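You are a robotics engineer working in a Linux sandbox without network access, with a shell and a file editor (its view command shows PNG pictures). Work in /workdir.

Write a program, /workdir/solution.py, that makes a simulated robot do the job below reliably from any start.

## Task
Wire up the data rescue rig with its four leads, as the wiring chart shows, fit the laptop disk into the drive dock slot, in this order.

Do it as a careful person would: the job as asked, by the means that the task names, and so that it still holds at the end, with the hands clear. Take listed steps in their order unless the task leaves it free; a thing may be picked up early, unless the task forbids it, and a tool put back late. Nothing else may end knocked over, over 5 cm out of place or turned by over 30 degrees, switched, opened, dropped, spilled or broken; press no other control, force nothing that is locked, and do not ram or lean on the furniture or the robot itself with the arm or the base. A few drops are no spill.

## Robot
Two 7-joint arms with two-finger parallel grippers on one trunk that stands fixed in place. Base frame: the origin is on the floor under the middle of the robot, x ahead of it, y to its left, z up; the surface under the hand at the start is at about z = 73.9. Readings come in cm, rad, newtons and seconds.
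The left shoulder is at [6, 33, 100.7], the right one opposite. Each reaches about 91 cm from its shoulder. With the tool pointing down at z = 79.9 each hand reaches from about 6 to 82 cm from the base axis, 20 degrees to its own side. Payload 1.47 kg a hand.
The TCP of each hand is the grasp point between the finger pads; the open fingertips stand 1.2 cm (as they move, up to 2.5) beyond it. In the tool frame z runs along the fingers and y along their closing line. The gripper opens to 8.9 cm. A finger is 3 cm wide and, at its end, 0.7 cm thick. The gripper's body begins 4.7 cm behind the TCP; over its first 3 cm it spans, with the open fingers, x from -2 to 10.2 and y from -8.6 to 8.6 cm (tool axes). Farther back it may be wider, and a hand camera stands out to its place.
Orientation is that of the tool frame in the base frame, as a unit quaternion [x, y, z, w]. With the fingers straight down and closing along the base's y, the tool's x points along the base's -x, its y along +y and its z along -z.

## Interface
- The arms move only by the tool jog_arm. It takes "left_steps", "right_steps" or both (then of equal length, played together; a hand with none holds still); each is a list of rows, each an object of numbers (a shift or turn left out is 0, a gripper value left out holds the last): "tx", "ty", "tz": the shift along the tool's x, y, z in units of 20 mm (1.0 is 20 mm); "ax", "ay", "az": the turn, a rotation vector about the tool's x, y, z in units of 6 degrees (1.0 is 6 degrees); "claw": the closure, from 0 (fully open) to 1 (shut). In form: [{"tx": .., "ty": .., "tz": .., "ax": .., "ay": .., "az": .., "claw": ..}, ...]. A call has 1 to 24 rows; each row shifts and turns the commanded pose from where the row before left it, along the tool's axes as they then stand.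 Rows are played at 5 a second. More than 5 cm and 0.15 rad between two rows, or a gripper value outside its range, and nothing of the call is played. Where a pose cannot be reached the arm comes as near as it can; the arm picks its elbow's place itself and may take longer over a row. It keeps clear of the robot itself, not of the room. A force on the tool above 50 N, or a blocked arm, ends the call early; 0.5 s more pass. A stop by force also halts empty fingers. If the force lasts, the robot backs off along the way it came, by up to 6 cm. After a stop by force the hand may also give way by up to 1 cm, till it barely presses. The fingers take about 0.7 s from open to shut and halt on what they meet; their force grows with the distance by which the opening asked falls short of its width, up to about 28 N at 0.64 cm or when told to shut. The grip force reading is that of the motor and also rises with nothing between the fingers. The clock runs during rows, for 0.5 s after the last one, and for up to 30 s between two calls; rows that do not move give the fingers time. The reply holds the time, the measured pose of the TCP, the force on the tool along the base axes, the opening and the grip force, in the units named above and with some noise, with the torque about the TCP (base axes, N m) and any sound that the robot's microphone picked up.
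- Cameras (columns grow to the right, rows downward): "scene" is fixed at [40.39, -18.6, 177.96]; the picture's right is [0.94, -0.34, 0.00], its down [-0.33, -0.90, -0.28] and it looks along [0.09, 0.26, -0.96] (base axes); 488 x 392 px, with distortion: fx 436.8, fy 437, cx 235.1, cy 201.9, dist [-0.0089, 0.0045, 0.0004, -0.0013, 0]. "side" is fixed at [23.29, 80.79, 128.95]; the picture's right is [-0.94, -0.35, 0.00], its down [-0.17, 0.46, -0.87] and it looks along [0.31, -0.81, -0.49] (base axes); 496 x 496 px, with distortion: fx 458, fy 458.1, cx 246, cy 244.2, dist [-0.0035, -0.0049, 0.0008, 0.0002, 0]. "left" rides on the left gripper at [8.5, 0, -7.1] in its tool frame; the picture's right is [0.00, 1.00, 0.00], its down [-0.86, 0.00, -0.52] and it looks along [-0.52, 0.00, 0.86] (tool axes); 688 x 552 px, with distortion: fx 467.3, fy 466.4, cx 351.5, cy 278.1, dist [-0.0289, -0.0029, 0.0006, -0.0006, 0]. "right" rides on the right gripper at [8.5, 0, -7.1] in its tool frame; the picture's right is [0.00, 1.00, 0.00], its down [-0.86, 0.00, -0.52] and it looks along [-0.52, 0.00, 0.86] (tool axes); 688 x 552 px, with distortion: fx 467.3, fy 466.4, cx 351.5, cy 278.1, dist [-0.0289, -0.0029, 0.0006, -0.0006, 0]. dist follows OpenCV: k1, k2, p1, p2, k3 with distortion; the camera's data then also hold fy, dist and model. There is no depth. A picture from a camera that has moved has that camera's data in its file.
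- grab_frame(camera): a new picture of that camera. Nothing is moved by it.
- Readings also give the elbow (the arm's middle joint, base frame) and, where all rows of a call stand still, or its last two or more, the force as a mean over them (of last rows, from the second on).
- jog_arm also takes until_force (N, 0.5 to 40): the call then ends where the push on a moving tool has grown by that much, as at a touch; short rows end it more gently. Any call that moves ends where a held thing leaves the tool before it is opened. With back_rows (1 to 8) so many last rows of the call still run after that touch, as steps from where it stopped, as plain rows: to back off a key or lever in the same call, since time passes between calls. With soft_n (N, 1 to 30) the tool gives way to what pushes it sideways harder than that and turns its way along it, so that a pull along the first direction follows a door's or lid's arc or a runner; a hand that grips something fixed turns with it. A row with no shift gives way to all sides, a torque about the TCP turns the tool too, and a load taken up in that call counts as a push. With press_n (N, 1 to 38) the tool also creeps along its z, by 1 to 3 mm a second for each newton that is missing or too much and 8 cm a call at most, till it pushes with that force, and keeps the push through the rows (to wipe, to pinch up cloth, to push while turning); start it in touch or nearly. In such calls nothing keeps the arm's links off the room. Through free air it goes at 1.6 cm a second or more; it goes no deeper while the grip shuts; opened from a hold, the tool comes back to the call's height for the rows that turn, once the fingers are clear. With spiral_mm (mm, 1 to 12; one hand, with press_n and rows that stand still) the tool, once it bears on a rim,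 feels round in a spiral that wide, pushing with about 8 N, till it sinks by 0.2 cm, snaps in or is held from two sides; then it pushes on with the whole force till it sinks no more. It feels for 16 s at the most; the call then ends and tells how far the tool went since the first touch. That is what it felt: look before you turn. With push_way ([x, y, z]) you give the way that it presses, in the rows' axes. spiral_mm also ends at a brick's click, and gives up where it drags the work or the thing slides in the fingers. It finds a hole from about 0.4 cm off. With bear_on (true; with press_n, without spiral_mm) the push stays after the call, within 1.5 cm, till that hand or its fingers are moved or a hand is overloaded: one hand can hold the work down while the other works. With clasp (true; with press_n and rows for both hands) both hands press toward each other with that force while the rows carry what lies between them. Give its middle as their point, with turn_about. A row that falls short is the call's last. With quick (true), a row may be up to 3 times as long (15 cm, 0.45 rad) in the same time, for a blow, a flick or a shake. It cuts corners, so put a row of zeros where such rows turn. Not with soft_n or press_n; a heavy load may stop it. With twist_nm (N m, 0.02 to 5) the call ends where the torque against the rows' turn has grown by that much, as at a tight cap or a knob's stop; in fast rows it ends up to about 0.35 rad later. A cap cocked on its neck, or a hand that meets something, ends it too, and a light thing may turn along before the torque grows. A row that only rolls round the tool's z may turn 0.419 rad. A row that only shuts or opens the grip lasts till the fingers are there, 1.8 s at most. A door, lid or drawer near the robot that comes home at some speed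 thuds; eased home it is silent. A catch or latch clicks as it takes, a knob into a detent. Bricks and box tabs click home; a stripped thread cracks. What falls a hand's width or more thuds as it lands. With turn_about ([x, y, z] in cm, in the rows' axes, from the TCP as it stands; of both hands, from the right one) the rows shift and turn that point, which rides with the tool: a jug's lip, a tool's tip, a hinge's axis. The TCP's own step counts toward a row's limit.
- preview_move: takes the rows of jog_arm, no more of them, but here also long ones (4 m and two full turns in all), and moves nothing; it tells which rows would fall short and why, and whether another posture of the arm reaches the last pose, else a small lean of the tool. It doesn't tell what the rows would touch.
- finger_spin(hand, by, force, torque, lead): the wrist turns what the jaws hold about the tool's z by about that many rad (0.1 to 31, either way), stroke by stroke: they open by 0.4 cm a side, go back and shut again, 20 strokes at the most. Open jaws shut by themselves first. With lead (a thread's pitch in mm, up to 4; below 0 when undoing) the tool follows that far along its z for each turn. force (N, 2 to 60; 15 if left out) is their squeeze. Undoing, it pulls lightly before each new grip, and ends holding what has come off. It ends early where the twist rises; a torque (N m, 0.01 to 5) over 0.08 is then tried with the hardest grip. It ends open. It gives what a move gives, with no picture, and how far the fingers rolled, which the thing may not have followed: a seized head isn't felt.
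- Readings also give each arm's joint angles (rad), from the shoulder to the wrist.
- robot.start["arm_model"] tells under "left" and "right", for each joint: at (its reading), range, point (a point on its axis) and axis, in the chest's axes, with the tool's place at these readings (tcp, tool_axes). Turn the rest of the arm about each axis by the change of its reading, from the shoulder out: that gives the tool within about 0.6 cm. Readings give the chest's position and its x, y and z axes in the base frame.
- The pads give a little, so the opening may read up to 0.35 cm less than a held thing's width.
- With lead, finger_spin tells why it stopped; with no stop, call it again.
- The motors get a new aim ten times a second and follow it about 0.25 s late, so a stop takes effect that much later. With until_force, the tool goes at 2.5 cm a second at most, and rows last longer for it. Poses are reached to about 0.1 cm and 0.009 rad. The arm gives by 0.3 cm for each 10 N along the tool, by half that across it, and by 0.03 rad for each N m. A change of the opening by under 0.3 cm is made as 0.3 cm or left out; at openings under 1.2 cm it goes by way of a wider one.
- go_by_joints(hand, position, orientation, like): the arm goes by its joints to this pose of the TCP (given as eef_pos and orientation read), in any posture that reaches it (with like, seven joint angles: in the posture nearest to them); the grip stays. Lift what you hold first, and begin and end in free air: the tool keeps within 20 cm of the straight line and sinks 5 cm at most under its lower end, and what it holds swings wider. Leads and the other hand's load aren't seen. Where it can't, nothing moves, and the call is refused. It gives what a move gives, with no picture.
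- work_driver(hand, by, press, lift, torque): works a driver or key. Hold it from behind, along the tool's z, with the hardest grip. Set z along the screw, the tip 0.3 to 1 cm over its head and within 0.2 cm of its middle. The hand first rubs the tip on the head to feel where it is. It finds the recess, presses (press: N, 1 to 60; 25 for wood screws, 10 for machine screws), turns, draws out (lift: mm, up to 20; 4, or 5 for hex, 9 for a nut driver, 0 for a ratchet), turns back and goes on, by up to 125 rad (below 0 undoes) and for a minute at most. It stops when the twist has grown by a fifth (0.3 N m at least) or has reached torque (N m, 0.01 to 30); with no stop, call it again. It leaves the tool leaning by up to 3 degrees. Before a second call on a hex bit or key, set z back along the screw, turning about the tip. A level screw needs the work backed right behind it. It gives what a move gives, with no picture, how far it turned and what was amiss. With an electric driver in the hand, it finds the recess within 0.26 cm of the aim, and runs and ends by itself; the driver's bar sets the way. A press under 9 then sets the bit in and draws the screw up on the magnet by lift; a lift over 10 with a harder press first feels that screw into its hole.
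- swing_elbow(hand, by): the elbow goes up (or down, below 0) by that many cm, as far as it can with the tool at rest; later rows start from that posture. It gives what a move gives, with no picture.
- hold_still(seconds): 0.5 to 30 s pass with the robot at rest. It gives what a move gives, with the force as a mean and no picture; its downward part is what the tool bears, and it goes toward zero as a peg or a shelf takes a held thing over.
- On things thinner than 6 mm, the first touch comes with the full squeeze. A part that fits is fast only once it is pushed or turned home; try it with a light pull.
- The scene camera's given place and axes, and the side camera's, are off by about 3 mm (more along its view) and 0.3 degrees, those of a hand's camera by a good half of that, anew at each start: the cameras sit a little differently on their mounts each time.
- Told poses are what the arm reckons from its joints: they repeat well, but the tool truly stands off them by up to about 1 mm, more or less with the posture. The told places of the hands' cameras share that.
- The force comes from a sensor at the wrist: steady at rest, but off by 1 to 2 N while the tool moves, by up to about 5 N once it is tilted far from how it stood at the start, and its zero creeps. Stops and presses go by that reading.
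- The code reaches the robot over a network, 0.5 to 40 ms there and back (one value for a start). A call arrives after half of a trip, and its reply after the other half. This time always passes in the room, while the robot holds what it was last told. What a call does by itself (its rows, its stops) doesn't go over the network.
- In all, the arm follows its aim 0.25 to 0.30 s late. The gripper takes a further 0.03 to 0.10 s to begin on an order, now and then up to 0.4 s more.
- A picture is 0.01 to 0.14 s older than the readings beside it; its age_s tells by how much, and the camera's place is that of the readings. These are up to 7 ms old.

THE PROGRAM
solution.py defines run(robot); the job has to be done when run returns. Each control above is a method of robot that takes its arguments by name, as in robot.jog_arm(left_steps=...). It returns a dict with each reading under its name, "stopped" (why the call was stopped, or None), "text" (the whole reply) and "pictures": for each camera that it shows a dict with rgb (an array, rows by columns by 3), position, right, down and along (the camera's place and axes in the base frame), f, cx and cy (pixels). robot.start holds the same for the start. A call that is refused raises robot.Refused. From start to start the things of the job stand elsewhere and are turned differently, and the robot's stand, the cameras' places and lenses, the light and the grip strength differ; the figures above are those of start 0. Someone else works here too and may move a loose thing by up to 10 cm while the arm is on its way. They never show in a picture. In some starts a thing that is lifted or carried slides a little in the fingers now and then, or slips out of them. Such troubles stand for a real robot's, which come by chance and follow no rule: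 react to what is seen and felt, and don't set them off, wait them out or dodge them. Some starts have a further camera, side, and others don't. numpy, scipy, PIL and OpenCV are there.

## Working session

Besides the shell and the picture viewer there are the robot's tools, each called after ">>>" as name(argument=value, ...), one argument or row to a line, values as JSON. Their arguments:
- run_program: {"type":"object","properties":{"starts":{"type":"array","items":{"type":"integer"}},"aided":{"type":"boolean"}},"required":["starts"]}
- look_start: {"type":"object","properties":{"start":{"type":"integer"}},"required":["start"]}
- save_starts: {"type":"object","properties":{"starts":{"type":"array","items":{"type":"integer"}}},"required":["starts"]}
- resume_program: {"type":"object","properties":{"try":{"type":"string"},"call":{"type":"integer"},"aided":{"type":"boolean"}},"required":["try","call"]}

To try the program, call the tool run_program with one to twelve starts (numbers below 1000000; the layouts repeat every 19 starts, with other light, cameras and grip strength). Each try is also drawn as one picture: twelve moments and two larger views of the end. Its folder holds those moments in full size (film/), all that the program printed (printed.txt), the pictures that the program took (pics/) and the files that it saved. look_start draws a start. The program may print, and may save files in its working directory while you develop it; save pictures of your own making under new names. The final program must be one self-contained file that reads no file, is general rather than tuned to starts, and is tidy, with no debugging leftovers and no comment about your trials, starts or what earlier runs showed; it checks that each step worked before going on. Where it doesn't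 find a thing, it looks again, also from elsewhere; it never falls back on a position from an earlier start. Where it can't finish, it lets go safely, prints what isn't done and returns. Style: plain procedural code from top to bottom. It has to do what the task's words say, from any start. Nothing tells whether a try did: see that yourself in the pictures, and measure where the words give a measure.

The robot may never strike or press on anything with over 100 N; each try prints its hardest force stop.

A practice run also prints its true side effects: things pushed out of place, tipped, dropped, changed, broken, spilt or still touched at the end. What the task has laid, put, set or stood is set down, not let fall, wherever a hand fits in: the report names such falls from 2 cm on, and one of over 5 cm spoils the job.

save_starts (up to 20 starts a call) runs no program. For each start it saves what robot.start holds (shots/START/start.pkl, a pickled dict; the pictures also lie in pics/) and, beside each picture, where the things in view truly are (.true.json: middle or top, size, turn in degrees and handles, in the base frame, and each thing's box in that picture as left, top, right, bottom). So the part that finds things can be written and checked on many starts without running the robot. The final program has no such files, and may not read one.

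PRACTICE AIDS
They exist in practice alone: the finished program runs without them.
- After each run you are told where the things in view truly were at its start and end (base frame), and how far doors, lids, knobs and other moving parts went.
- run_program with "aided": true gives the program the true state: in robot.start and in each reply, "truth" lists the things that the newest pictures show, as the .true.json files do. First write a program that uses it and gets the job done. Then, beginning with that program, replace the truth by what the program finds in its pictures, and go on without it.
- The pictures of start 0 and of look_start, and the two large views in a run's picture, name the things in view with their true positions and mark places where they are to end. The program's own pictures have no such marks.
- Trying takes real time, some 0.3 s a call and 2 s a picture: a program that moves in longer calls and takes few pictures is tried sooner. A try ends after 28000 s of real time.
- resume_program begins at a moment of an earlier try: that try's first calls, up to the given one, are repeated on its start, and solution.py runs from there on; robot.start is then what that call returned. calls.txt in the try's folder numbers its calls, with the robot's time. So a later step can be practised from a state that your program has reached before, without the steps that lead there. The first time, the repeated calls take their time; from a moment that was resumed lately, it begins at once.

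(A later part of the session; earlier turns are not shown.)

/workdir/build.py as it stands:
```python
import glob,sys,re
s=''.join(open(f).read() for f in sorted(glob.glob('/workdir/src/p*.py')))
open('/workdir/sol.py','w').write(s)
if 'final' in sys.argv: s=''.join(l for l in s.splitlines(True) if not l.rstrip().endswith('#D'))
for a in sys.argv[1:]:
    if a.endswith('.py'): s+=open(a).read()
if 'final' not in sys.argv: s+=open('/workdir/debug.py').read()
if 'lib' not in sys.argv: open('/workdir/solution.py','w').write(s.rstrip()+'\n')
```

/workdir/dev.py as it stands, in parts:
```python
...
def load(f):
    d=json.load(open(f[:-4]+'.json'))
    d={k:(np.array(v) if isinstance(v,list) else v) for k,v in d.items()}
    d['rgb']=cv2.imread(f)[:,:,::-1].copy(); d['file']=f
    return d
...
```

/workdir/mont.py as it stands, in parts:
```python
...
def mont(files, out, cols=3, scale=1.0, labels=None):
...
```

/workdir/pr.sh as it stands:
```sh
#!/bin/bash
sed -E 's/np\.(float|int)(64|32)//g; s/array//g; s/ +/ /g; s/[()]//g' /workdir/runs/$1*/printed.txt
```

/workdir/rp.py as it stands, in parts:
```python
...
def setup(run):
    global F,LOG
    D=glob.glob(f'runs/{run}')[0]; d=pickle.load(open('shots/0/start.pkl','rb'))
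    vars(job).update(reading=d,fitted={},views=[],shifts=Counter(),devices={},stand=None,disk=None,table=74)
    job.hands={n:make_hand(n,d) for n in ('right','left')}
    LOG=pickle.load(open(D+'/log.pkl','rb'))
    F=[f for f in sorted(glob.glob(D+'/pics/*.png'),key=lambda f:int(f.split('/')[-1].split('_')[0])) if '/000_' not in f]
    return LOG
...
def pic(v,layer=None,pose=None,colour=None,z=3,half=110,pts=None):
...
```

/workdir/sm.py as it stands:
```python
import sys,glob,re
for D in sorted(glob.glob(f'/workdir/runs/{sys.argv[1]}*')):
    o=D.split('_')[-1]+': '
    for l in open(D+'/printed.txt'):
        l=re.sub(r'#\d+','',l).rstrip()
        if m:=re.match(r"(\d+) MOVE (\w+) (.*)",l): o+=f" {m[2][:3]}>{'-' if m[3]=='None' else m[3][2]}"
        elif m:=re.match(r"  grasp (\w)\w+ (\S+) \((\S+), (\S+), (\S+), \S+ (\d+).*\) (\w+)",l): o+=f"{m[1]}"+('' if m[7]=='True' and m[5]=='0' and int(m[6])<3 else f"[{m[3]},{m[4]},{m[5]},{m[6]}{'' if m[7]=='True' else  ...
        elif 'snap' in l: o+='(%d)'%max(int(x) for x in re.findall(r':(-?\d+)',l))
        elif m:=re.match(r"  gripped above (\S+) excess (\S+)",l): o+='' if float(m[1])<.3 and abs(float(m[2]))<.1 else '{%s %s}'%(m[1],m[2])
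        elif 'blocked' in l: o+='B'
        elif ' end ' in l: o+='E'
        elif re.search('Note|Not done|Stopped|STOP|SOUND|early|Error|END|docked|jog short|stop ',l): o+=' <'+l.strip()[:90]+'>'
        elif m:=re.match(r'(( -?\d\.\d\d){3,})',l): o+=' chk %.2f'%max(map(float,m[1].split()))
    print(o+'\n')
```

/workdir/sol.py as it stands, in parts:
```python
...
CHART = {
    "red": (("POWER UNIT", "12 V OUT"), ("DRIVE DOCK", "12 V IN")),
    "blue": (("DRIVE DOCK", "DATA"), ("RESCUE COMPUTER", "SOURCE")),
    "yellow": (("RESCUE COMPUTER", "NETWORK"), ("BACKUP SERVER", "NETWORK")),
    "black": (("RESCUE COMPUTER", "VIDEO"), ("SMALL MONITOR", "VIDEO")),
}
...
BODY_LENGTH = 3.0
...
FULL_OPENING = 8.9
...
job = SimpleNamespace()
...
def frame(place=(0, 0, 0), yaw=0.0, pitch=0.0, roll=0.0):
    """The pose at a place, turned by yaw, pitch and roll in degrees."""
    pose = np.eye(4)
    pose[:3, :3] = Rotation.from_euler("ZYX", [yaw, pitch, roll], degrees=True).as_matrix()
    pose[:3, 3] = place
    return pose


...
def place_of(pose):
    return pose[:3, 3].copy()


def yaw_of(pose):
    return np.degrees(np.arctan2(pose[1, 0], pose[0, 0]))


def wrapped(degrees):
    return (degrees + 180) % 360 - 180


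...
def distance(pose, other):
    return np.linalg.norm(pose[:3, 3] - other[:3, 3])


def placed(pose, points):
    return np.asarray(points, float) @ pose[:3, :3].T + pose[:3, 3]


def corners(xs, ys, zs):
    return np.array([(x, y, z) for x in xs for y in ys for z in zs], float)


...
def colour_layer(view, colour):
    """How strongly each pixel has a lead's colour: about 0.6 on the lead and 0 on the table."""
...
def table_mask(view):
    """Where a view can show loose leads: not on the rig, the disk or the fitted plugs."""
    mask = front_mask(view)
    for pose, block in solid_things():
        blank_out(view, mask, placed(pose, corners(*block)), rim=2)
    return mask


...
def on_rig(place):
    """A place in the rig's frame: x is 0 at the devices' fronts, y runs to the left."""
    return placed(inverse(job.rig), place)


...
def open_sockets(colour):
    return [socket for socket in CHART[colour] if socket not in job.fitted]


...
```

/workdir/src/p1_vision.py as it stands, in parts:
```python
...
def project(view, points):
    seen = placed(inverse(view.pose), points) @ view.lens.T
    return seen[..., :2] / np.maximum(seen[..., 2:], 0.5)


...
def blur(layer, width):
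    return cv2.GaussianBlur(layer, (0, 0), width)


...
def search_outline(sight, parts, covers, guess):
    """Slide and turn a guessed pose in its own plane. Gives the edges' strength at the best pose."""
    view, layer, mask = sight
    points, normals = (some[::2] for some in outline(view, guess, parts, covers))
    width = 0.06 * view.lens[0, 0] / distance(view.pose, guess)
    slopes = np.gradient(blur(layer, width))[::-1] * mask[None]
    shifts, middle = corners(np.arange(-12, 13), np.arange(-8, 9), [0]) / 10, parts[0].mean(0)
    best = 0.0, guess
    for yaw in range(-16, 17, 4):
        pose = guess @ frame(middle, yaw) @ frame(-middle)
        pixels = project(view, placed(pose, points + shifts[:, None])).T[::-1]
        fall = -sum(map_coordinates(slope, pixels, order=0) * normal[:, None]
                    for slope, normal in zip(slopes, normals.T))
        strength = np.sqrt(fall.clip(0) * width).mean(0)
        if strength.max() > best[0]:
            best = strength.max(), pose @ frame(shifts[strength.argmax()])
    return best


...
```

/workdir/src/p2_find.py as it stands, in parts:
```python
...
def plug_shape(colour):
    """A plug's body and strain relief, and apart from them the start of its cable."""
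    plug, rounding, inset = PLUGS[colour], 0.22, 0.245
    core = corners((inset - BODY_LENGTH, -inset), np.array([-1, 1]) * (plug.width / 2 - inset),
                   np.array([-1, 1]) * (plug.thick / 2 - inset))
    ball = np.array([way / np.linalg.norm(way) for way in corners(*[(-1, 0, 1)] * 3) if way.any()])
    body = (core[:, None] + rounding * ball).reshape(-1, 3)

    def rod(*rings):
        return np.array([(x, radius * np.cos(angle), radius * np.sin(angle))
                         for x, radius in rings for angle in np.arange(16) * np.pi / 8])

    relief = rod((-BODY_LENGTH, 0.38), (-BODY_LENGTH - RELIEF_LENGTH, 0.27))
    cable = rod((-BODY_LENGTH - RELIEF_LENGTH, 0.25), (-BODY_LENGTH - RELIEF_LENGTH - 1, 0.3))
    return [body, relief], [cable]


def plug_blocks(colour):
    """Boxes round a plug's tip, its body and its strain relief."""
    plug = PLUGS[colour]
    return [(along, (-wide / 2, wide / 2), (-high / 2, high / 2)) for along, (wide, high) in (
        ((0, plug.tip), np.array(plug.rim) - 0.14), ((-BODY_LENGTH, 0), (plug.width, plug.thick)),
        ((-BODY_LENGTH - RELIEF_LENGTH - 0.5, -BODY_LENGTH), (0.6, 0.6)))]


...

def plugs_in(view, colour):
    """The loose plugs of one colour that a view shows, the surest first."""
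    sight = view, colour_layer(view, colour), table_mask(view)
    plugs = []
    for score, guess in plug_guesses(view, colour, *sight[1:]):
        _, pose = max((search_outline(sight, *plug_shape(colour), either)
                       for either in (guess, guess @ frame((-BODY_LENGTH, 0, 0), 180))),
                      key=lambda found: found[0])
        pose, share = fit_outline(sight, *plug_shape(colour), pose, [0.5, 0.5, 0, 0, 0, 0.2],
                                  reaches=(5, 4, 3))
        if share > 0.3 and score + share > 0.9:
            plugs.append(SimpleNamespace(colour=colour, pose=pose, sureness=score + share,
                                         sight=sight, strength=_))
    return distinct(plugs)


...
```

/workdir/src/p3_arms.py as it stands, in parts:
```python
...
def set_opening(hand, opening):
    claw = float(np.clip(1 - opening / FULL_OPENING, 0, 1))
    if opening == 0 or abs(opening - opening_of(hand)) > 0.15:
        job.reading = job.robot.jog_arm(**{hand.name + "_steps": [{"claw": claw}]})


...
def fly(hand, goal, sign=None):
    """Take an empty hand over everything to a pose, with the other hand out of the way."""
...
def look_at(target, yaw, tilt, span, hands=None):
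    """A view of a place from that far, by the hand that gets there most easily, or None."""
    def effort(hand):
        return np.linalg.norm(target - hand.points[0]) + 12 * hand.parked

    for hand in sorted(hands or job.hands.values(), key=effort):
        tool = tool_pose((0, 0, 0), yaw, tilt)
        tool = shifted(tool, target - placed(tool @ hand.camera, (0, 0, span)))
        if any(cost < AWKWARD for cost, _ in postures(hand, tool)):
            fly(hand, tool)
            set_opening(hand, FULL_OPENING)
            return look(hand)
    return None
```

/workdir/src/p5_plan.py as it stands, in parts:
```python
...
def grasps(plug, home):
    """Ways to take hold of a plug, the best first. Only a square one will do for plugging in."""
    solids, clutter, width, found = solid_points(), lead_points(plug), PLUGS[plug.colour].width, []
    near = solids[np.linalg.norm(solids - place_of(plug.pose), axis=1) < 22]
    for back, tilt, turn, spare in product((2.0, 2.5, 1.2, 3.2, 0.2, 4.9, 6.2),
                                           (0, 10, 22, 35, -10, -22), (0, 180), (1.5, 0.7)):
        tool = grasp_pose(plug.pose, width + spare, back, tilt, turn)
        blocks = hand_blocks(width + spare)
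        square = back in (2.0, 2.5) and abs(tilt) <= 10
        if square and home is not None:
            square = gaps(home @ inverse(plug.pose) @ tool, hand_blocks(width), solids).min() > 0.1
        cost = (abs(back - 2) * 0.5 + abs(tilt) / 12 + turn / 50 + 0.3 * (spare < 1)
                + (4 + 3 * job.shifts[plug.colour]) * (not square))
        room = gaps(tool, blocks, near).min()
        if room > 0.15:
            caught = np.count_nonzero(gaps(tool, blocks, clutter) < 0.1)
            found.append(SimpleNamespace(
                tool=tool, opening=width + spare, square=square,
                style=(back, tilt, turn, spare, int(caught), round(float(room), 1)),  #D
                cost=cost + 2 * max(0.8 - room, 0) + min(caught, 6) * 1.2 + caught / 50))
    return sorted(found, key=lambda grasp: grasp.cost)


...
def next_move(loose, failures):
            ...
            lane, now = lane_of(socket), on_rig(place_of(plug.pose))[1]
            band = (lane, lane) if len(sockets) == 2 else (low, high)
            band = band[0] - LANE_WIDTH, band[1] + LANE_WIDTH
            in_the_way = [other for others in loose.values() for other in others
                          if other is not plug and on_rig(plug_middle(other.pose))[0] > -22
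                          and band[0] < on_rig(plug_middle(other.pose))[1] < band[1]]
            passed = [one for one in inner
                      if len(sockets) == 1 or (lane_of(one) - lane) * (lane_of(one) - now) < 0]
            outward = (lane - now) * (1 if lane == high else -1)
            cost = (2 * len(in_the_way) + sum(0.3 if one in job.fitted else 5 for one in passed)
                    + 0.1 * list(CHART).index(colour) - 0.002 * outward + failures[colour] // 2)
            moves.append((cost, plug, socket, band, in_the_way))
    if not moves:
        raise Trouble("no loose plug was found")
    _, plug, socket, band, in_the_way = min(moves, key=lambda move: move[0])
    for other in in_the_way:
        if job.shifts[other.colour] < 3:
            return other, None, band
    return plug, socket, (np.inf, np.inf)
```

View /workdir/v/a.png

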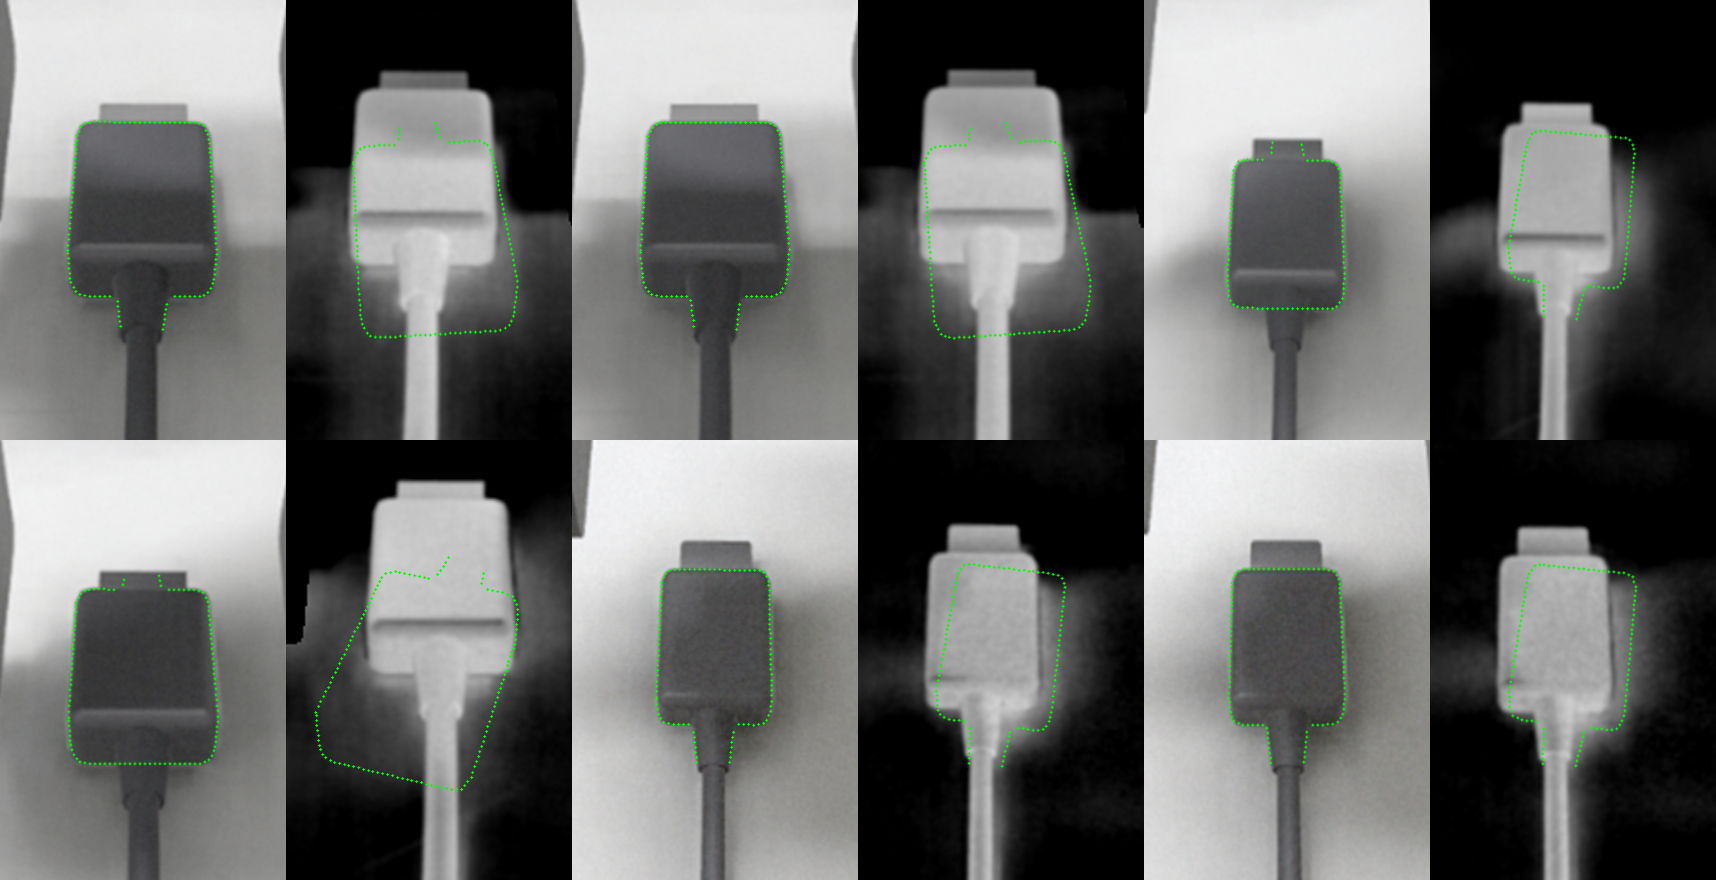

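```bash
cd /workdir && python - <<'E'
p='src/p2_find.py'; s=open(p).read()
s=s.replace('''        _, pose = max((search_outline(sight, *plug_shape(colour), either)
                       for either in (guess, guess @ frame((-BODY_LENGTH, 0, 0), 180))),
                      key=lambda found: found[0])
''','''        _, pose = search_outline(sight, *plug_shape(colour), guess)
        turned = pose @ frame((-BODY_LENGTH, 0, 0), 180)
        if cable_behind(sight, turned) > cable_behind(sight, pose) + 0.15:
            pose = turned
''')
s=s.replace('''def plugs_in(''','''def cable_behind(sight, pose):
    """How strongly a lead's colour runs on, without a break, from the back of a plug."""
    view, layer, mask = sight
    fan = [[(-BODY_LENGTH - back, back * aside, 0) for aside in np.linspace(-0.25, 0.25, 7)]
           for back in np.arange(0.4, 2.5, 0.2)]
    pixels = project(view, placed(pose, fan)).T[::-1]
    return map_coordinates(layer * mask, pixels, order=0).max(0).min()


def plugs_in(''')
open(p,'w').write(s)
E
python build.py lib; cat > t10.py <<'E'
# old against new plug finding on all pictures of some runs
from rp import *
import rp,sol_old,time
from multiprocessing import Pool
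sol_old.job=job
def one(D):
    L=setup(D); out=[]
    for j,e in enumerate(L):
        if e['load'] or 'rig' not in e['job'] or e['job']['disk'] is None: continue
        v=view(j)
        for c in CHART:
            if not open_sockets(c): continue
            N=plugs_in(v,c); O=sol_old.plugs_in(v,c)
            out.append((D,j,c,[(p.pose,p.sureness,p.strength,cable_behind(p.sight,p.pose)) for p in N],[(p.pose,p.sureness) for p in O]))
    return out
if __name__=='__main__':
    pickle.dump(sum(Pool(2).map(one,[d[5:] for d in sorted(glob.glob('runs/011*'))]),[]),open('v/cmp.pkl','wb'))
E
time OMP_NUM_THREADS=1 python t10.py; python - <<'E'
import pickle; from sol import *
np.set_printoptions(precision=2,suppress=True,legacy="1.25")
C=pickle.load(open('v/cmp.pkl','rb')); S=[]
for D,j,c,N,O in C:
    for p,s,st,cb in N:
        m=[(q,t) for q,t in O if distance(p,q)<.25 and abs(wrapped(yaw_of(p)-yaw_of(q)))<4]
        if m: S.append((list(CHART).index(c),s,st,cb))
        else: print(D[-2:],j,c,'NEW',p[:2,3],round(yaw_of(p)),np.array([s,st,cb]))
    for q,t in O:
        if not [1 for p,*_ in N if distance(p,q)<.25 and abs(wrapped(yaw_of(p)-yaw_of(q)))<4]: print(D[-2:],j,c,'old',q[:2,3],round(yaw_of(q)),round(t,2))
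S=np.array(S)
for k in range(4): print(k,len(S[S[:,0]==k]),np.percentile(S[S[:,0]==k][:,1:],[0,5,25,50],axis=0).T)
E
```

```text
40 15 blue NEW [49.05  0.51] 22 [1.05 0.17 0.55]
40 15 blue old [49.36  0.62] 21 1.43
41 16 yellow NEW [50.88 -7.28] 7 [1.58 0.35 0.62]
41 16 yellow old [50.89 -7.5 ] 3 1.17
41 46 black NEW [ 41.49 -34.45] -4 [1.83 0.35 0.77]
41 46 black old [ 41.95 -34.49] -4 1.49
41 55 yellow old [ 56.85 -11.4 ] 21 0.91
41 60 yellow NEW [ 57.9  -11.16] 17 [1.79 0.23 0.58]
41 60 yellow old [ 55.   -12.04] -163 1.71
41 67 black NEW [ 41.41 -34.42] -4 [1.83 0.35 0.74]
41 67 black old [ 41.87 -34.45] -4 1.52
41 73 yellow NEW [ 57.88 -11.12] 18 [1.82 0.22 0.59]
41 73 yellow old [ 55.   -12.05] -163 1.72
41 78 yellow old [ 56.51 -11.5 ] 21 0.9
42 34 black NEW [ 52.73 -28.86] 37 [1.86 0.29 0.74]
42 34 black old [ 52.63 -28.85] 44 1.48
42 40 yellow NEW [ 56.84 -23.24] 171 [1.33 0.24 0.  ]
42 43 black NEW [ 56.58 -34.6 ] 1 [0.9  0.16 0.  ]
43 38 black NEW [ 49.35 -35.46] 1 [1.8  0.27 0.76]
43 38 black old [ 49.34 -35.8 ] -4 1.28
43 39 black NEW [ 49.89 -35.42] 11 [0.9  0.15 0.07]
44 21 yellow NEW [ 56.72 -12.75] -1 [1.6  0.24 0.54]
44 21 yellow old [ 56.28 -12.68] 2 1.15
44 49 black NEW [ 53.96 -29.2 ] 0 [1.54 0.3  0.  ]
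44 49 black old [ 54.79 -29.18] 1 1.15
44 50 black NEW [ 54.09 -29.34] -1 [1.53 0.31 0.  ]
44 50 black old [ 54.82 -29.48] -4 1.08
44 52 black old [ 54.32 -16.93] 158 0.9
45 20 yellow old [ 66.88 -17.6 ] 32 0.93
45 29 yellow NEW [ 67.71 -16.92] 34 [1.27 0.12 0.47]
45 29 yellow old [ 66.98 -17.47] 32 0.97
45 30 black NEW [36.28 -3.8 ] 97 [0.93 0.1  0.  ]
46 11 red NEW [57.35 14.04] -4 [1.47 0.32 0.52]
46 11 red old [57.35 13.8 ] -8 1.06
46 16 blue NEW [50.09  6.31] -148 [ 1.    0.2  -0.01]
46 29 black NEW [ 52.88 -26.21] -3 [1.34 0.19 0.  ]
46 32 black NEW [ 51.61 -36.19] -3 [1.47 0.19 0.65]
46 32 black old [ 52.34 -36.2 ] -3 1.69
46 33 black NEW [ 52.41 -36.16] -3 [1.87 0.31 0.63]
46 33 black old [ 52.27 -36.63] -10 1.36
46 34 black NEW [ 52.88 -26.14] -3 [1.83 0.27 0.72]
46 34 black old [ 53.44 -26.03] 5 1.41
46 35 black NEW [ 52.39 -36.19] -3 [1.9  0.32 0.59]
46 35 black old [ 51.84 -36.79] -13 1.37
46 36 black NEW [ 52.92 -36.24] -3 [1.34 0.32 0.74]
46 36 black NEW [ 53.28 -26.12] 9 [0.99 0.12 0.  ]
46 36 black old [ 52.48 -36.22] -3 1.54
47 11 blue NEW [49.46 16.03] -36 [1.23 0.29 0.53]
47 33 black NEW [ 49.6  -20.37] -22 [1.73 0.27 0.72]
47 33 black old [ 49.57 -20.28] -15 1.46
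47 37 black NEW [ 49.83 -20.2 ] -21 [1.67 0.29 0.7 ]
47 37 black old [ 49.72 -20.11] -14 1.28
47 38 black NEW [ 45.26 -28.69] -5 [1.81 0.34 0.73]
47 38 black old [ 41.49 -28.45] 177 1.29
47 40 black NEW [ 49.8  -20.19] -21 [1.67 0.28 0.73]
47 40 black old [ 49.69 -20.12] -14 1.23
47 41 black NEW [ 45.3 -28.7] -5 [1.81 0.32 0.72]
47 41 black old [ 41.44 -28.44] 177 1.25
47 43 black NEW [ 49.74 -20.24] -21 [1.78 0.27 0.57]
47 43 black old [ 49.36 -21.02] -35 1.25
47 45 black NEW [ 49.74 -20.23] -21 [1.79 0.27 0.58]
47 45 black old [ 49.39 -20.81] -31 1.19
47 46 black NEW [ 42.19 -28.52] 175 [ 1.24  0.23 -0.04]
47 50 black NEW [46.77 -8.75] 175 [1.06 0.31 0.01]
47 50 black old [45.56 -8.72] 168 0.92
47 55 black NEW [47.2  -2.66] 9 [1.49 0.29 0.79]
47 55 black old [46.86 -2.71] 9 1.21
47 56 black NEW [47.29 -2.57] 10 [1.46 0.2  0.83]
47 56 black old [46.83 -2.66] 9 1.06
47 60 black NEW [ 45.09 -29.34] -34 [1.79 0.34 0.56]
47 60 black old [ 45.47 -29.6 ] -34 1.44
47 77 black NEW [46.06 -3.64] 46 [1.33 0.15 0.63]
47 77 black old [45.08 -4.69] 42 0.96
47 81 black NEW [45.96 -3.94] 46 [1.35 0.16 0.61]
47 81 black old [45.5  -4.45] 44 1.03
0 80 [[1.16 1.58 1.74 1.8 ]
 [0.18 0.27 0.28 0.33]
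 [0.   0.41 0.45 0.49]]
1 109 [[1.09 1.34 1.74 1.83]
 [0.12 0.21 0.28 0.32]
 [0.   0.45 0.48 0.5 ]]
2 144 [[1.2  1.52 1.67 1.75]
 [0.15 0.2  0.26 0.28]
 [0.   0.39 0.44 0.49]]
3 175 [[1.32 1.62 1.83 1.91]
 [0.17 0.27 0.29 0.31]
 [0.   0.58 0.64 0.66]]
real	5m30.422s
user	9m32.796s
sys	0m3.278s
```

```bash
cd /workdir && cat > t11.py <<'E'
from rp import *
ims=[];lab=[]
for run,j,c,xy in eval(sys.argv[1]):
    L=setup(run); v=view(j); l=colour_layer(v,c); P=plugs_in(v,c); m=np.r_[xy,job.table]
    p=min(P,key=lambda p:np.linalg.norm(place_of(p.pose)-m),default=None); Q=p.pose if p else frame(m)
    ims+=[pic(v,None,Q,c,z=2,half=90),pic(v,l*(.4+.6*table_mask(v))+.1*table_mask(v),Q,c,z=2,half=90)]; lab+=[f'{run[-2:]} {j}','%.2f'%(p.sureness if p else 0)]
mont(ims,'v/a.png',8,1,labels=lab)
E
python t11.py "[('011*46',32,'black',(51.6,-36)),('011*40',15,'blue',(49,0)),('011*46',36,'black',(53,-36)),('011*47',77,'black',(46,-3)),('011*41',60,'yellow',(58,-11)),('011*42',40,'yellow',(57,-23)),('011*44',49,'black',(54,-29)),('011*47',46,'black',(42,-28)),('011*46',16,'blue',(50,6)),('011*47',50,'black',(46,-8)),('011*45',29,'yellow',(67,-17)),('011*46',29,'black',(53,-26))]"
```

```text
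(no output)
```

View /workdir/v/a.png

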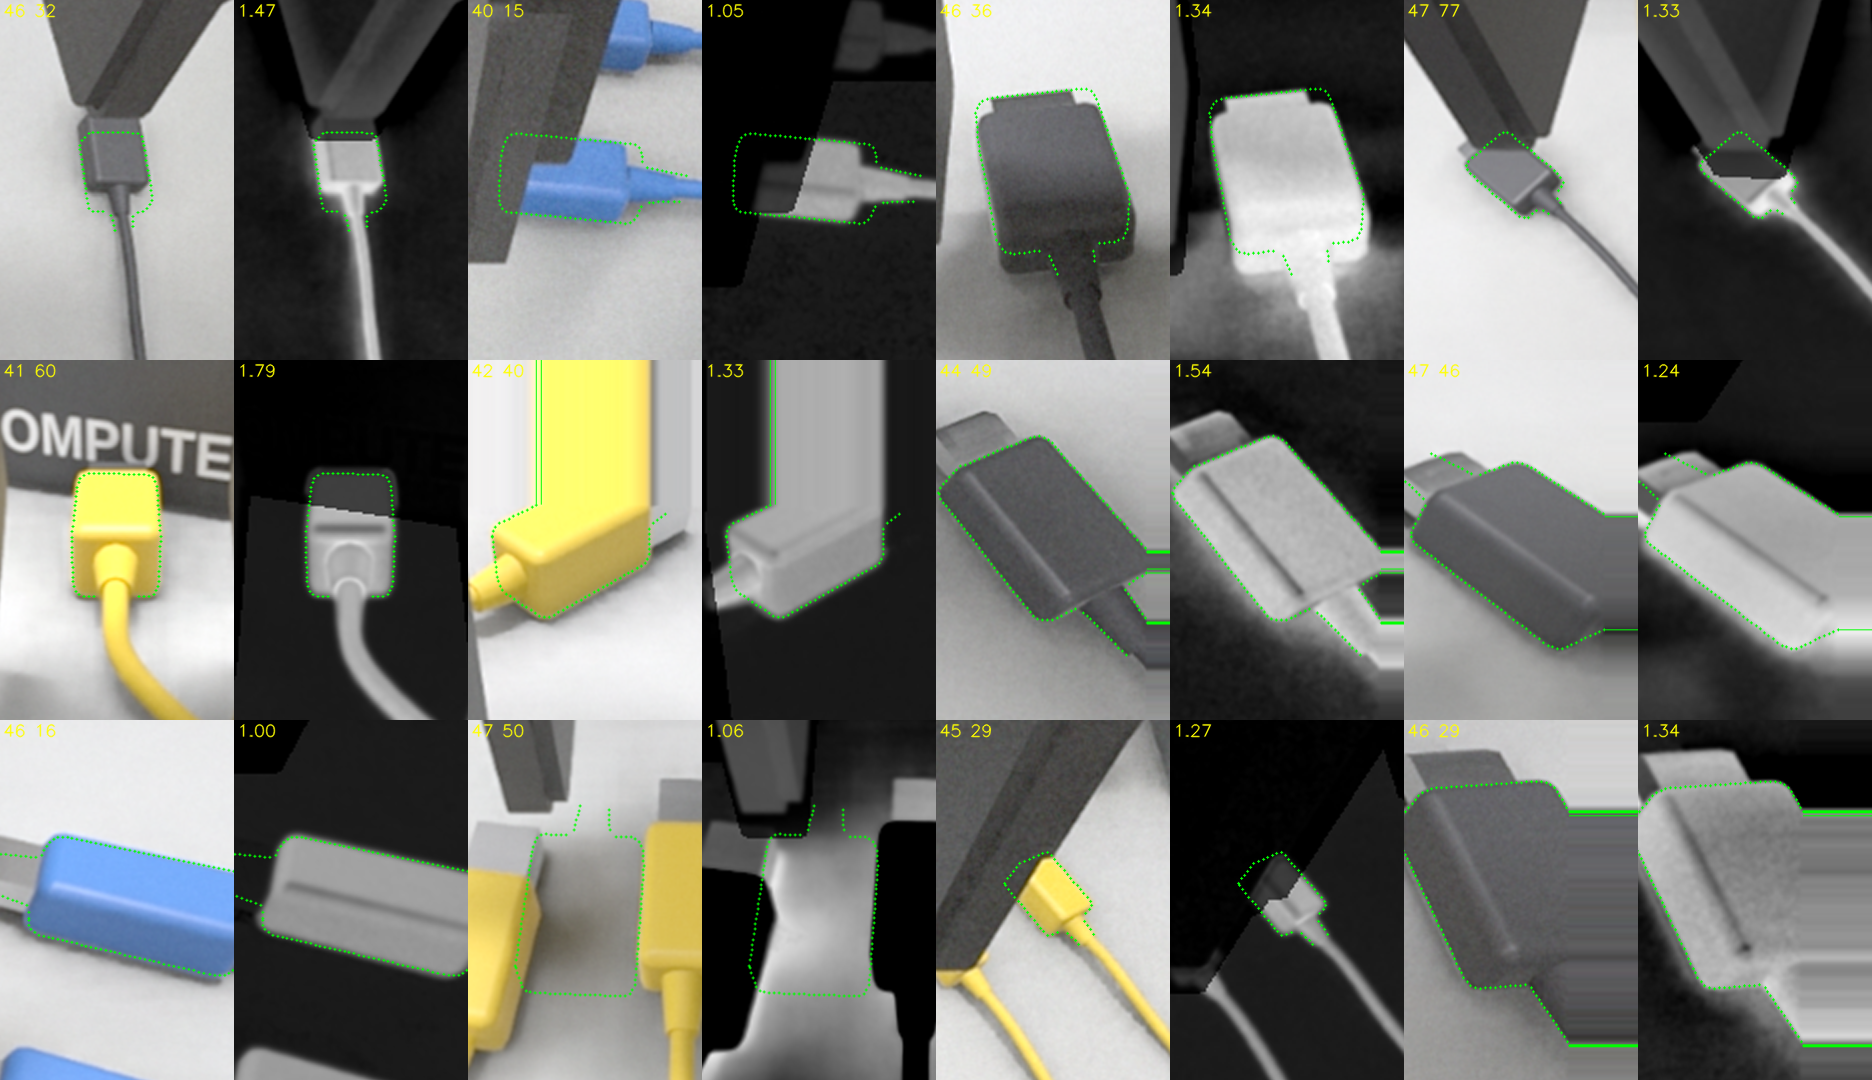

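```bash
cd /workdir && python - <<'E'
p='src/p1_vision.py'; s=open(p).read()
s=s.replace('''    """Slide and turn a guessed pose in its own plane. Gives the edges' strength at the best pose."""''','''    """Slide and turn a guessed pose in its own plane until its outline lies on the best edges."""''')
s=s.replace("np.gradient(blur(layer, width))[::-1] * mask[None]","np.gradient(blur(layer, width))[::-1]")
s=s.replace('''        strength = np.sqrt(fall.clip(0) * width).mean(0)
''','''        seen = map_coordinates(mask, pixels, order=0) > 0
        strength = np.where(seen, np.sqrt(fall.clip(0) * width), 0.2).mean(0)
''')
s=s.replace('''pose @ frame(shifts[strength.argmax()])
    return best
''','''pose @ frame(shifts[strength.argmax()])
    return best[1]
''')
open(p,'w').write(s)
p='src/p2_find.py'; s=open(p).read()
s=s.replace('''"""A plug's body and strain relief, and apart from them the start of its cable."""''','''"""A plug's body and strain relief, and what blends in with them: its cable and a dark tip."""''')
s=s.replace("    return [body, relief], [cable]\n","    return [body, relief], [cable] + [corners(*plug_blocks(colour)[0])] * (colour == \"black\")\n")
s=s.replace("_, pose = search_outline","pose = search_outline")
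s=s.replace('''        if share > 0.3 and score + share > 0.9:
            plugs.append(SimpleNamespace(colour=colour, pose=pose, sureness=score + share,
                                         sight=sight, strength=_))''','''        sureness = score + share - 0.4 * (cable_behind(sight, pose) < 0.2)
        if share > 0.3 and sureness > 0.9:
            plugs.append(SimpleNamespace(colour=colour, pose=pose, sureness=sureness, sight=sight))''')
open(p,'w').write(s)
E
python build.py lib
python t11.py "[('011*46',32,'black',(51.6,-36)),('011*40',15,'blue',(49,0)),('011*46',36,'black',(53,-36)),('011*47',77,'black',(46,-3)),('011*47',60,'black',(45,-29)),('011*47',38,'black',(45,-29)),('011*46',35,'black',(53,-36)),('011*45',53,'yellow',(60,-20))]"; cp v/a.png v/b.png; ./pr.sh 011_start41 | sed -n '/MOVE yellow .BACKUP/,$p' | head -30 | cut -c1-200
```

```text
458 MOVE yellow 'BACKUP SERVER', 'NETWORK'
#49 again [ 0.11 -0.02 0.54] 1.51 free [ 0.07 -0.08 -2.02] 0.97
 grasp left -1 2.0, 0, 0, 1.5, 0, 2.5 False 4.2
#50 again [0.02 0.06 0.55] 1.6 free [ 0.1 -0.09 -1.47] 1.0
 gripped above 0.08 excess 0.00 27.9
#51 held [ 0.05 -0.07 0.14] 0.85 [346.3 399.38]
 SOUND heard: thud
#52 found yellow [[ -1.44, -23.82], 17, 1.68]
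506 MOVE yellow 'BACKUP SERVER', 'NETWORK'
#53 again [-0.08 0.05 -0. ] 1.7 free [ 0.07 -0.02 -1.8 ] 1.0
#54 again [0.05 0.01 1.63] 1.66 free [ 0.28 -0.01 -2.81] 1.0
 grasp left -1 4.9, 35, 0, 1.5, 74, 0.6 False 23.0
#55 again [-1. 0.06 2.51] 0.91 free [ 0.56 -0.1 -7.91] 0.36
Note: a yellow plug moved under the hand
#56 found yellow [[ -1.32, -23.8 ], 17, 1.67]
 found black [[-15.5, -38.6], -9, 1.96, [-16.01, -48.26], -4, 1.92]
535 MOVE yellow 'BACKUP SERVER', 'NETWORK'
#57 again [-0.07 0.05 0. ] 1.68 free [ 0.06 -0.02 -0.62] 1.0
#58 again [0.04 0.05 2.08] 1.66 free [ 0.28 -0.01 -2.42] 1.0
#59 again [ 0.02 -0.05 -1.32] 1.68 free [ 0.14 0.01 -2.45] 1.0
 grasp left -1 6.2, 22, 0, 1.5, 126, 1.0 False 23.1
#60Note: a yellow plug is no longer where it was
#61 found yellow [[ -1.28, -23.8 ], 17, 1.67]
 found black [[-15.48, -38.61], -9, 1.96, [-15.98, -48.28], -4, 1.93]
568 MOVE black 'SMALL MONITOR', 'VIDEO'
#62 again [ 0.06 0.02 -0.02] 1.84 free [ 0.02 0.04 -3.97] 1.0
 grasp right 1 2.0, 0, 0, 1.5, 0, 9.0 True 5.1
#63 again [-0.06 -0.02 0.13] 1.78 free [ 0.08 -0.04 -2.74] 1.0
 gripped above 0.07 excess -0.01 28.0
#64 held [-0. -0.03 -0.48] 0.93 [347.86 386.13]
```

View /workdir/v/b.png

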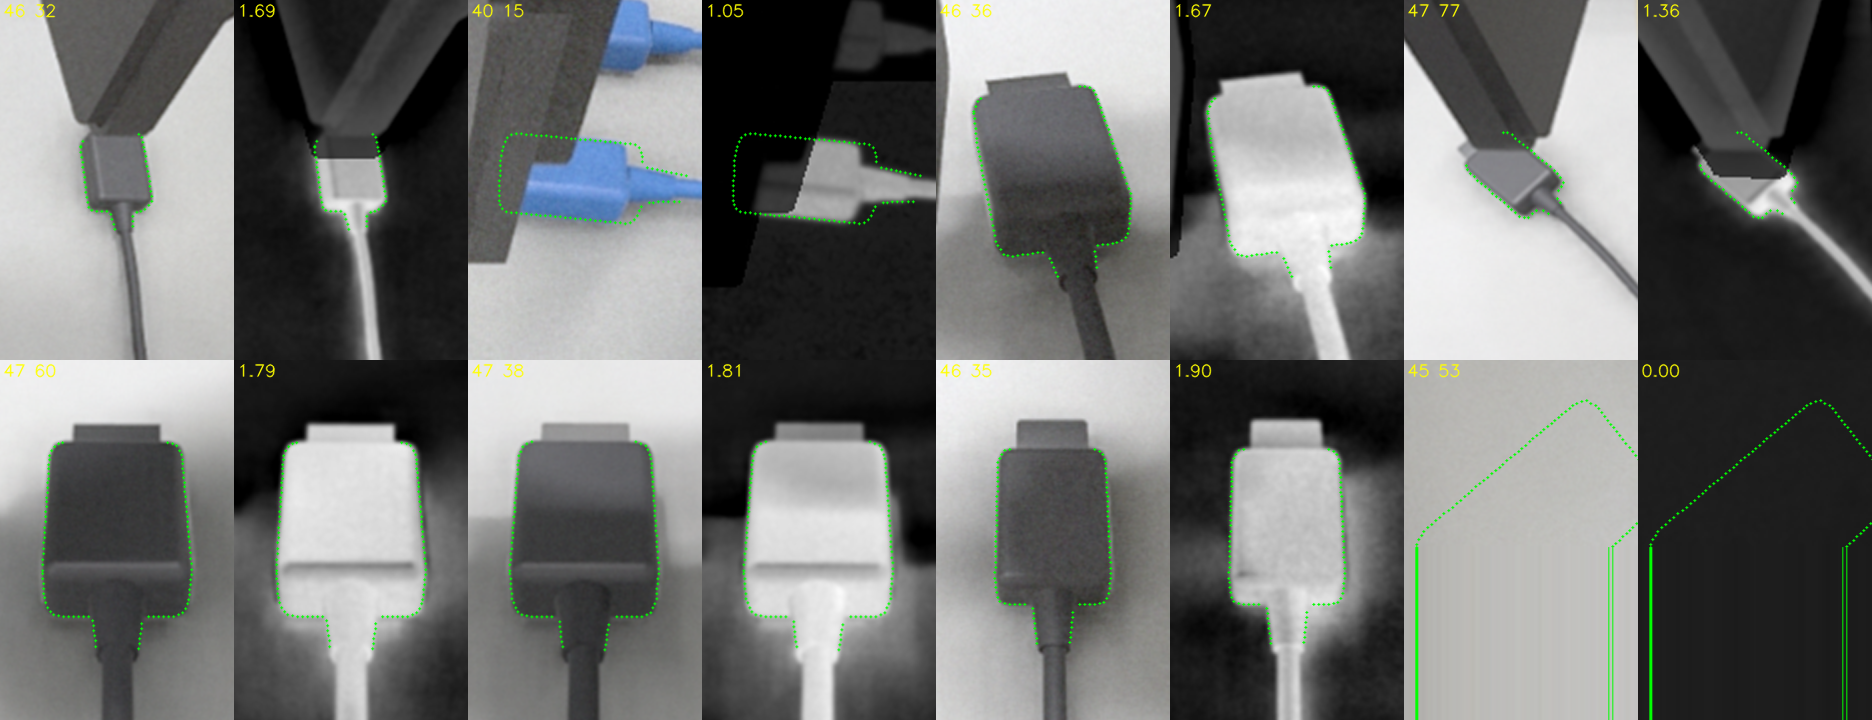

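```bash
cd /workdir && ./pr.sh 011_start45 | grep -A9 -B7 "#53" | cut -c1-200;  ./pr.sh 011_start41 | grep -E "found yellow" | cut -c1-150| head -8; python - <<'E'
from rp import *
ims=[];lab=[]
for run,js in (('011*45',(51,52,53)),('011*41',(49,51,52))):
    setup(run)
    for j in js: ims.append(pic(view(j),z=1)); lab.append(f'{run} {j}')
mont(ims,'v/a.png',3,.8,labels=lab)
E
```

```text
 grasp right 1 2.0, -10, 0, 0.7, 0, 0.2 False 3.2
#50 again [ 0.11 -0.03 -0.29] 1.58 free [-0.01 0.09 -5.28] 0.98
 gripped above 0.11 excess 0.01 28.6
#51 held [ 0.14 -0.03 -2.04] 0.99 [349.41 382.05]
 carry at 3.2
#52 found black [[ -7.71, -45.32], 11, 1.56]
424 MOVE yellow 'RESCUE COMPUTER', 'NETWORK'
#53Note: a yellow plug is no longer where it was
#54 found yellow [[ -9.26, -33.08], 69, 1.85]
 found black [[ -7.71, -45.3 ], 11, 1.59]
438 MOVE yellow 'RESCUE COMPUTER', 'NETWORK'
#55 again [-0.02 0.19 0.88] 1.85 free [ 0.13 -0.15 0.2 ] 0.96
 grasp right 1 2.0, 10, 0, 1.5, 0, 1.6 True 2.9
#56 again [ 0.03 -0.03 -0.34] 1.86 free [ 0.18 -0.13 -1.5 ] 0.99
 gripped above 0.13 excess -0.01 27.9
#57 held [ 0.17 -0.07 -0.76] 0.92 [349.38 378.36]
#58 held [ 0.19 0.02 -4.06] 0.88 [349.62 379.04]
#9 found yellow [[ -9.69, -15.52], 8, 1.91, [ -8.71, -20.3 ], 10, 1.7]
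#19 found yellow [[ -8.4 , -19.61], 80, 1.7]
#36 found yellow [[ -8.38, -19.66], 79, 1.7]
#40 found yellow [[ -8.4 , -19.65], 79, 1.73]
#44 found yellow [[ -8.37, -19.69], 79, 1.74]
#48 found yellow [[ -8.4, -19.7], 79, 1.73]
#52 found yellow [[ -1.44, -23.82], 17, 1.68]
#56 found yellow [[ -1.32, -23.8 ], 17, 1.67]
```

View /workdir/v/a.png

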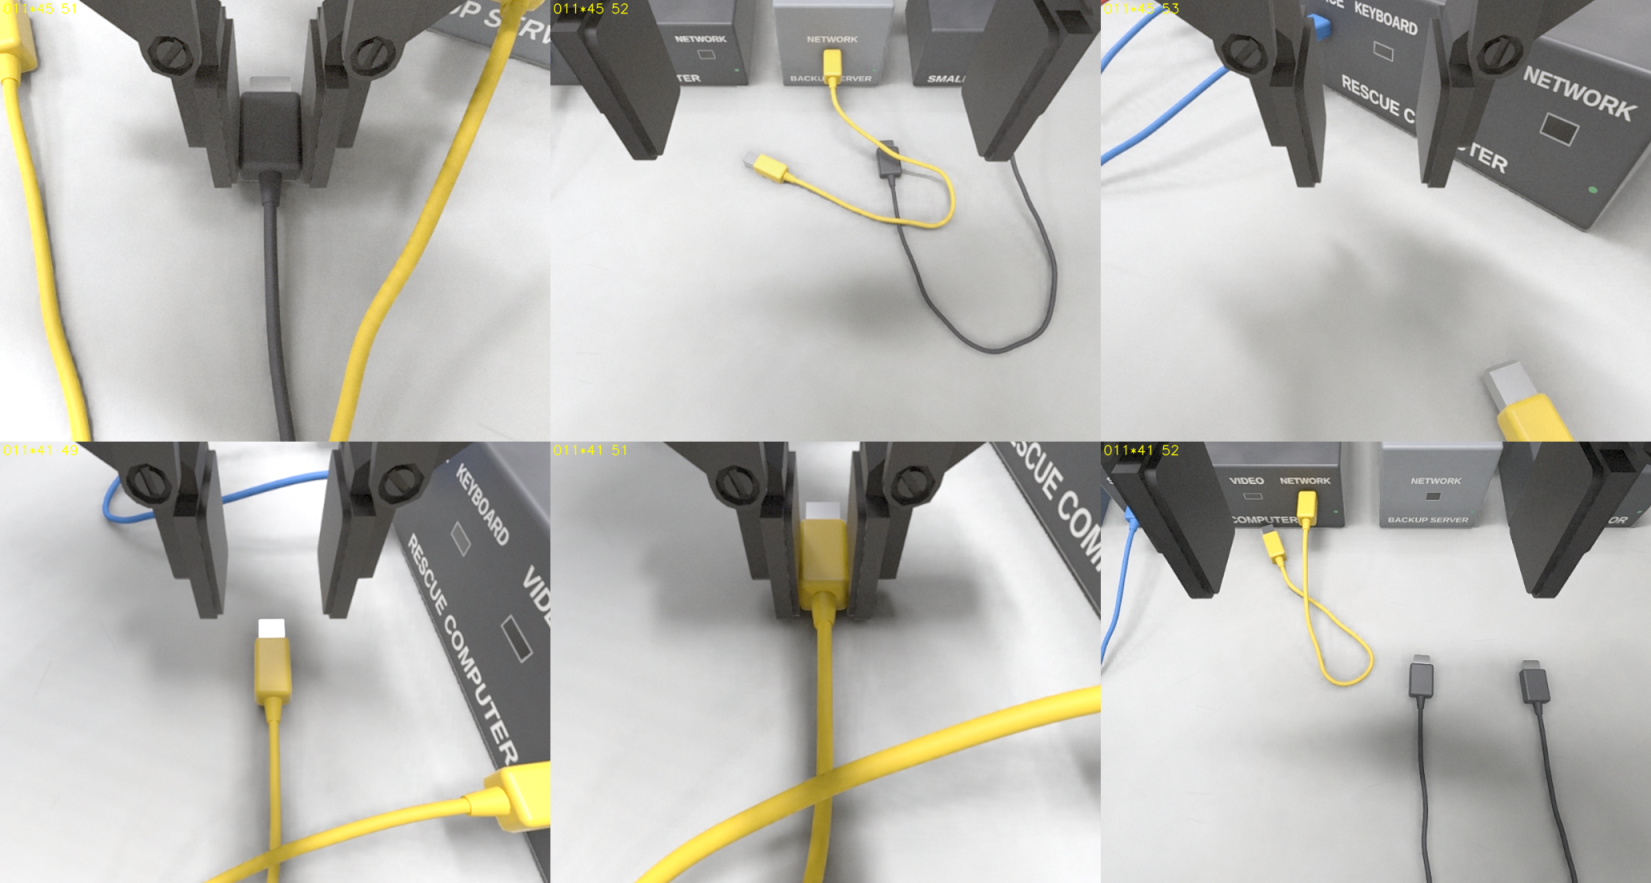

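```bash
cd /workdir && python - <<'E'
p='src/p5_plan.py'; s=open(p).read()
s=s.replace('''    for back, tilt, turn, spare in product((2.0, 2.5, 1.2, 3.2, 0.2, 4.9, 6.2),
                                           (0, 10, 22, 35, -10, -22), (0, 180), (1.5, 0.7)):''','''    for back, tilt, turn, spare in product((2.0, 2.5, 1.2, 3.2, 0.2, 4.9, 6.2),
                                           (0, 10, 22, 35, -10, -22, -35, -48), (0, 180), (1.5, 0.7)):''')
s=s.replace('''            outward = (lane - now) * (1 if lane == high else -1)
            cost = (2 * len(in_the_way) + sum(0.3 if one in job.fitted else 5 for one in passed)
                    + 0.1 * list(CHART).index(colour) - 0.002 * outward + failures[colour] // 2)
''','''            crosses = any(min(lane, now) < on_rig(place_of(mate.pose))[1] < max(lane, now)
                          for mate in plugs)
            outward = (lane - now) * (1 if lane == high else -1)
            cost = (2 * len(in_the_way) + sum(0.3 if one in job.fitted else 5 for one in passed)
                    + 4.5 * crosses + 0.1 * list(CHART).index(colour) - 0.002 * outward
                    + failures[colour] // 2)
''')
open(p,'w').write(s)
p='src/p3_arms.py'; s=open(p).read()
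s=s.replace('''            fly(hand, tool)
            set_opening(hand, FULL_OPENING)
''','''            try:
                fly(hand, tool)
            except Trouble as trouble:
                print("Note:", trouble)
                continue
            set_opening(hand, FULL_OPENING)
''')
open(p,'w').write(s)
E
sed -i 's/jog short|stop /jog short|stop |by jog|REFUSED/' sm.py; python build.py
```

```text
(no output)
```

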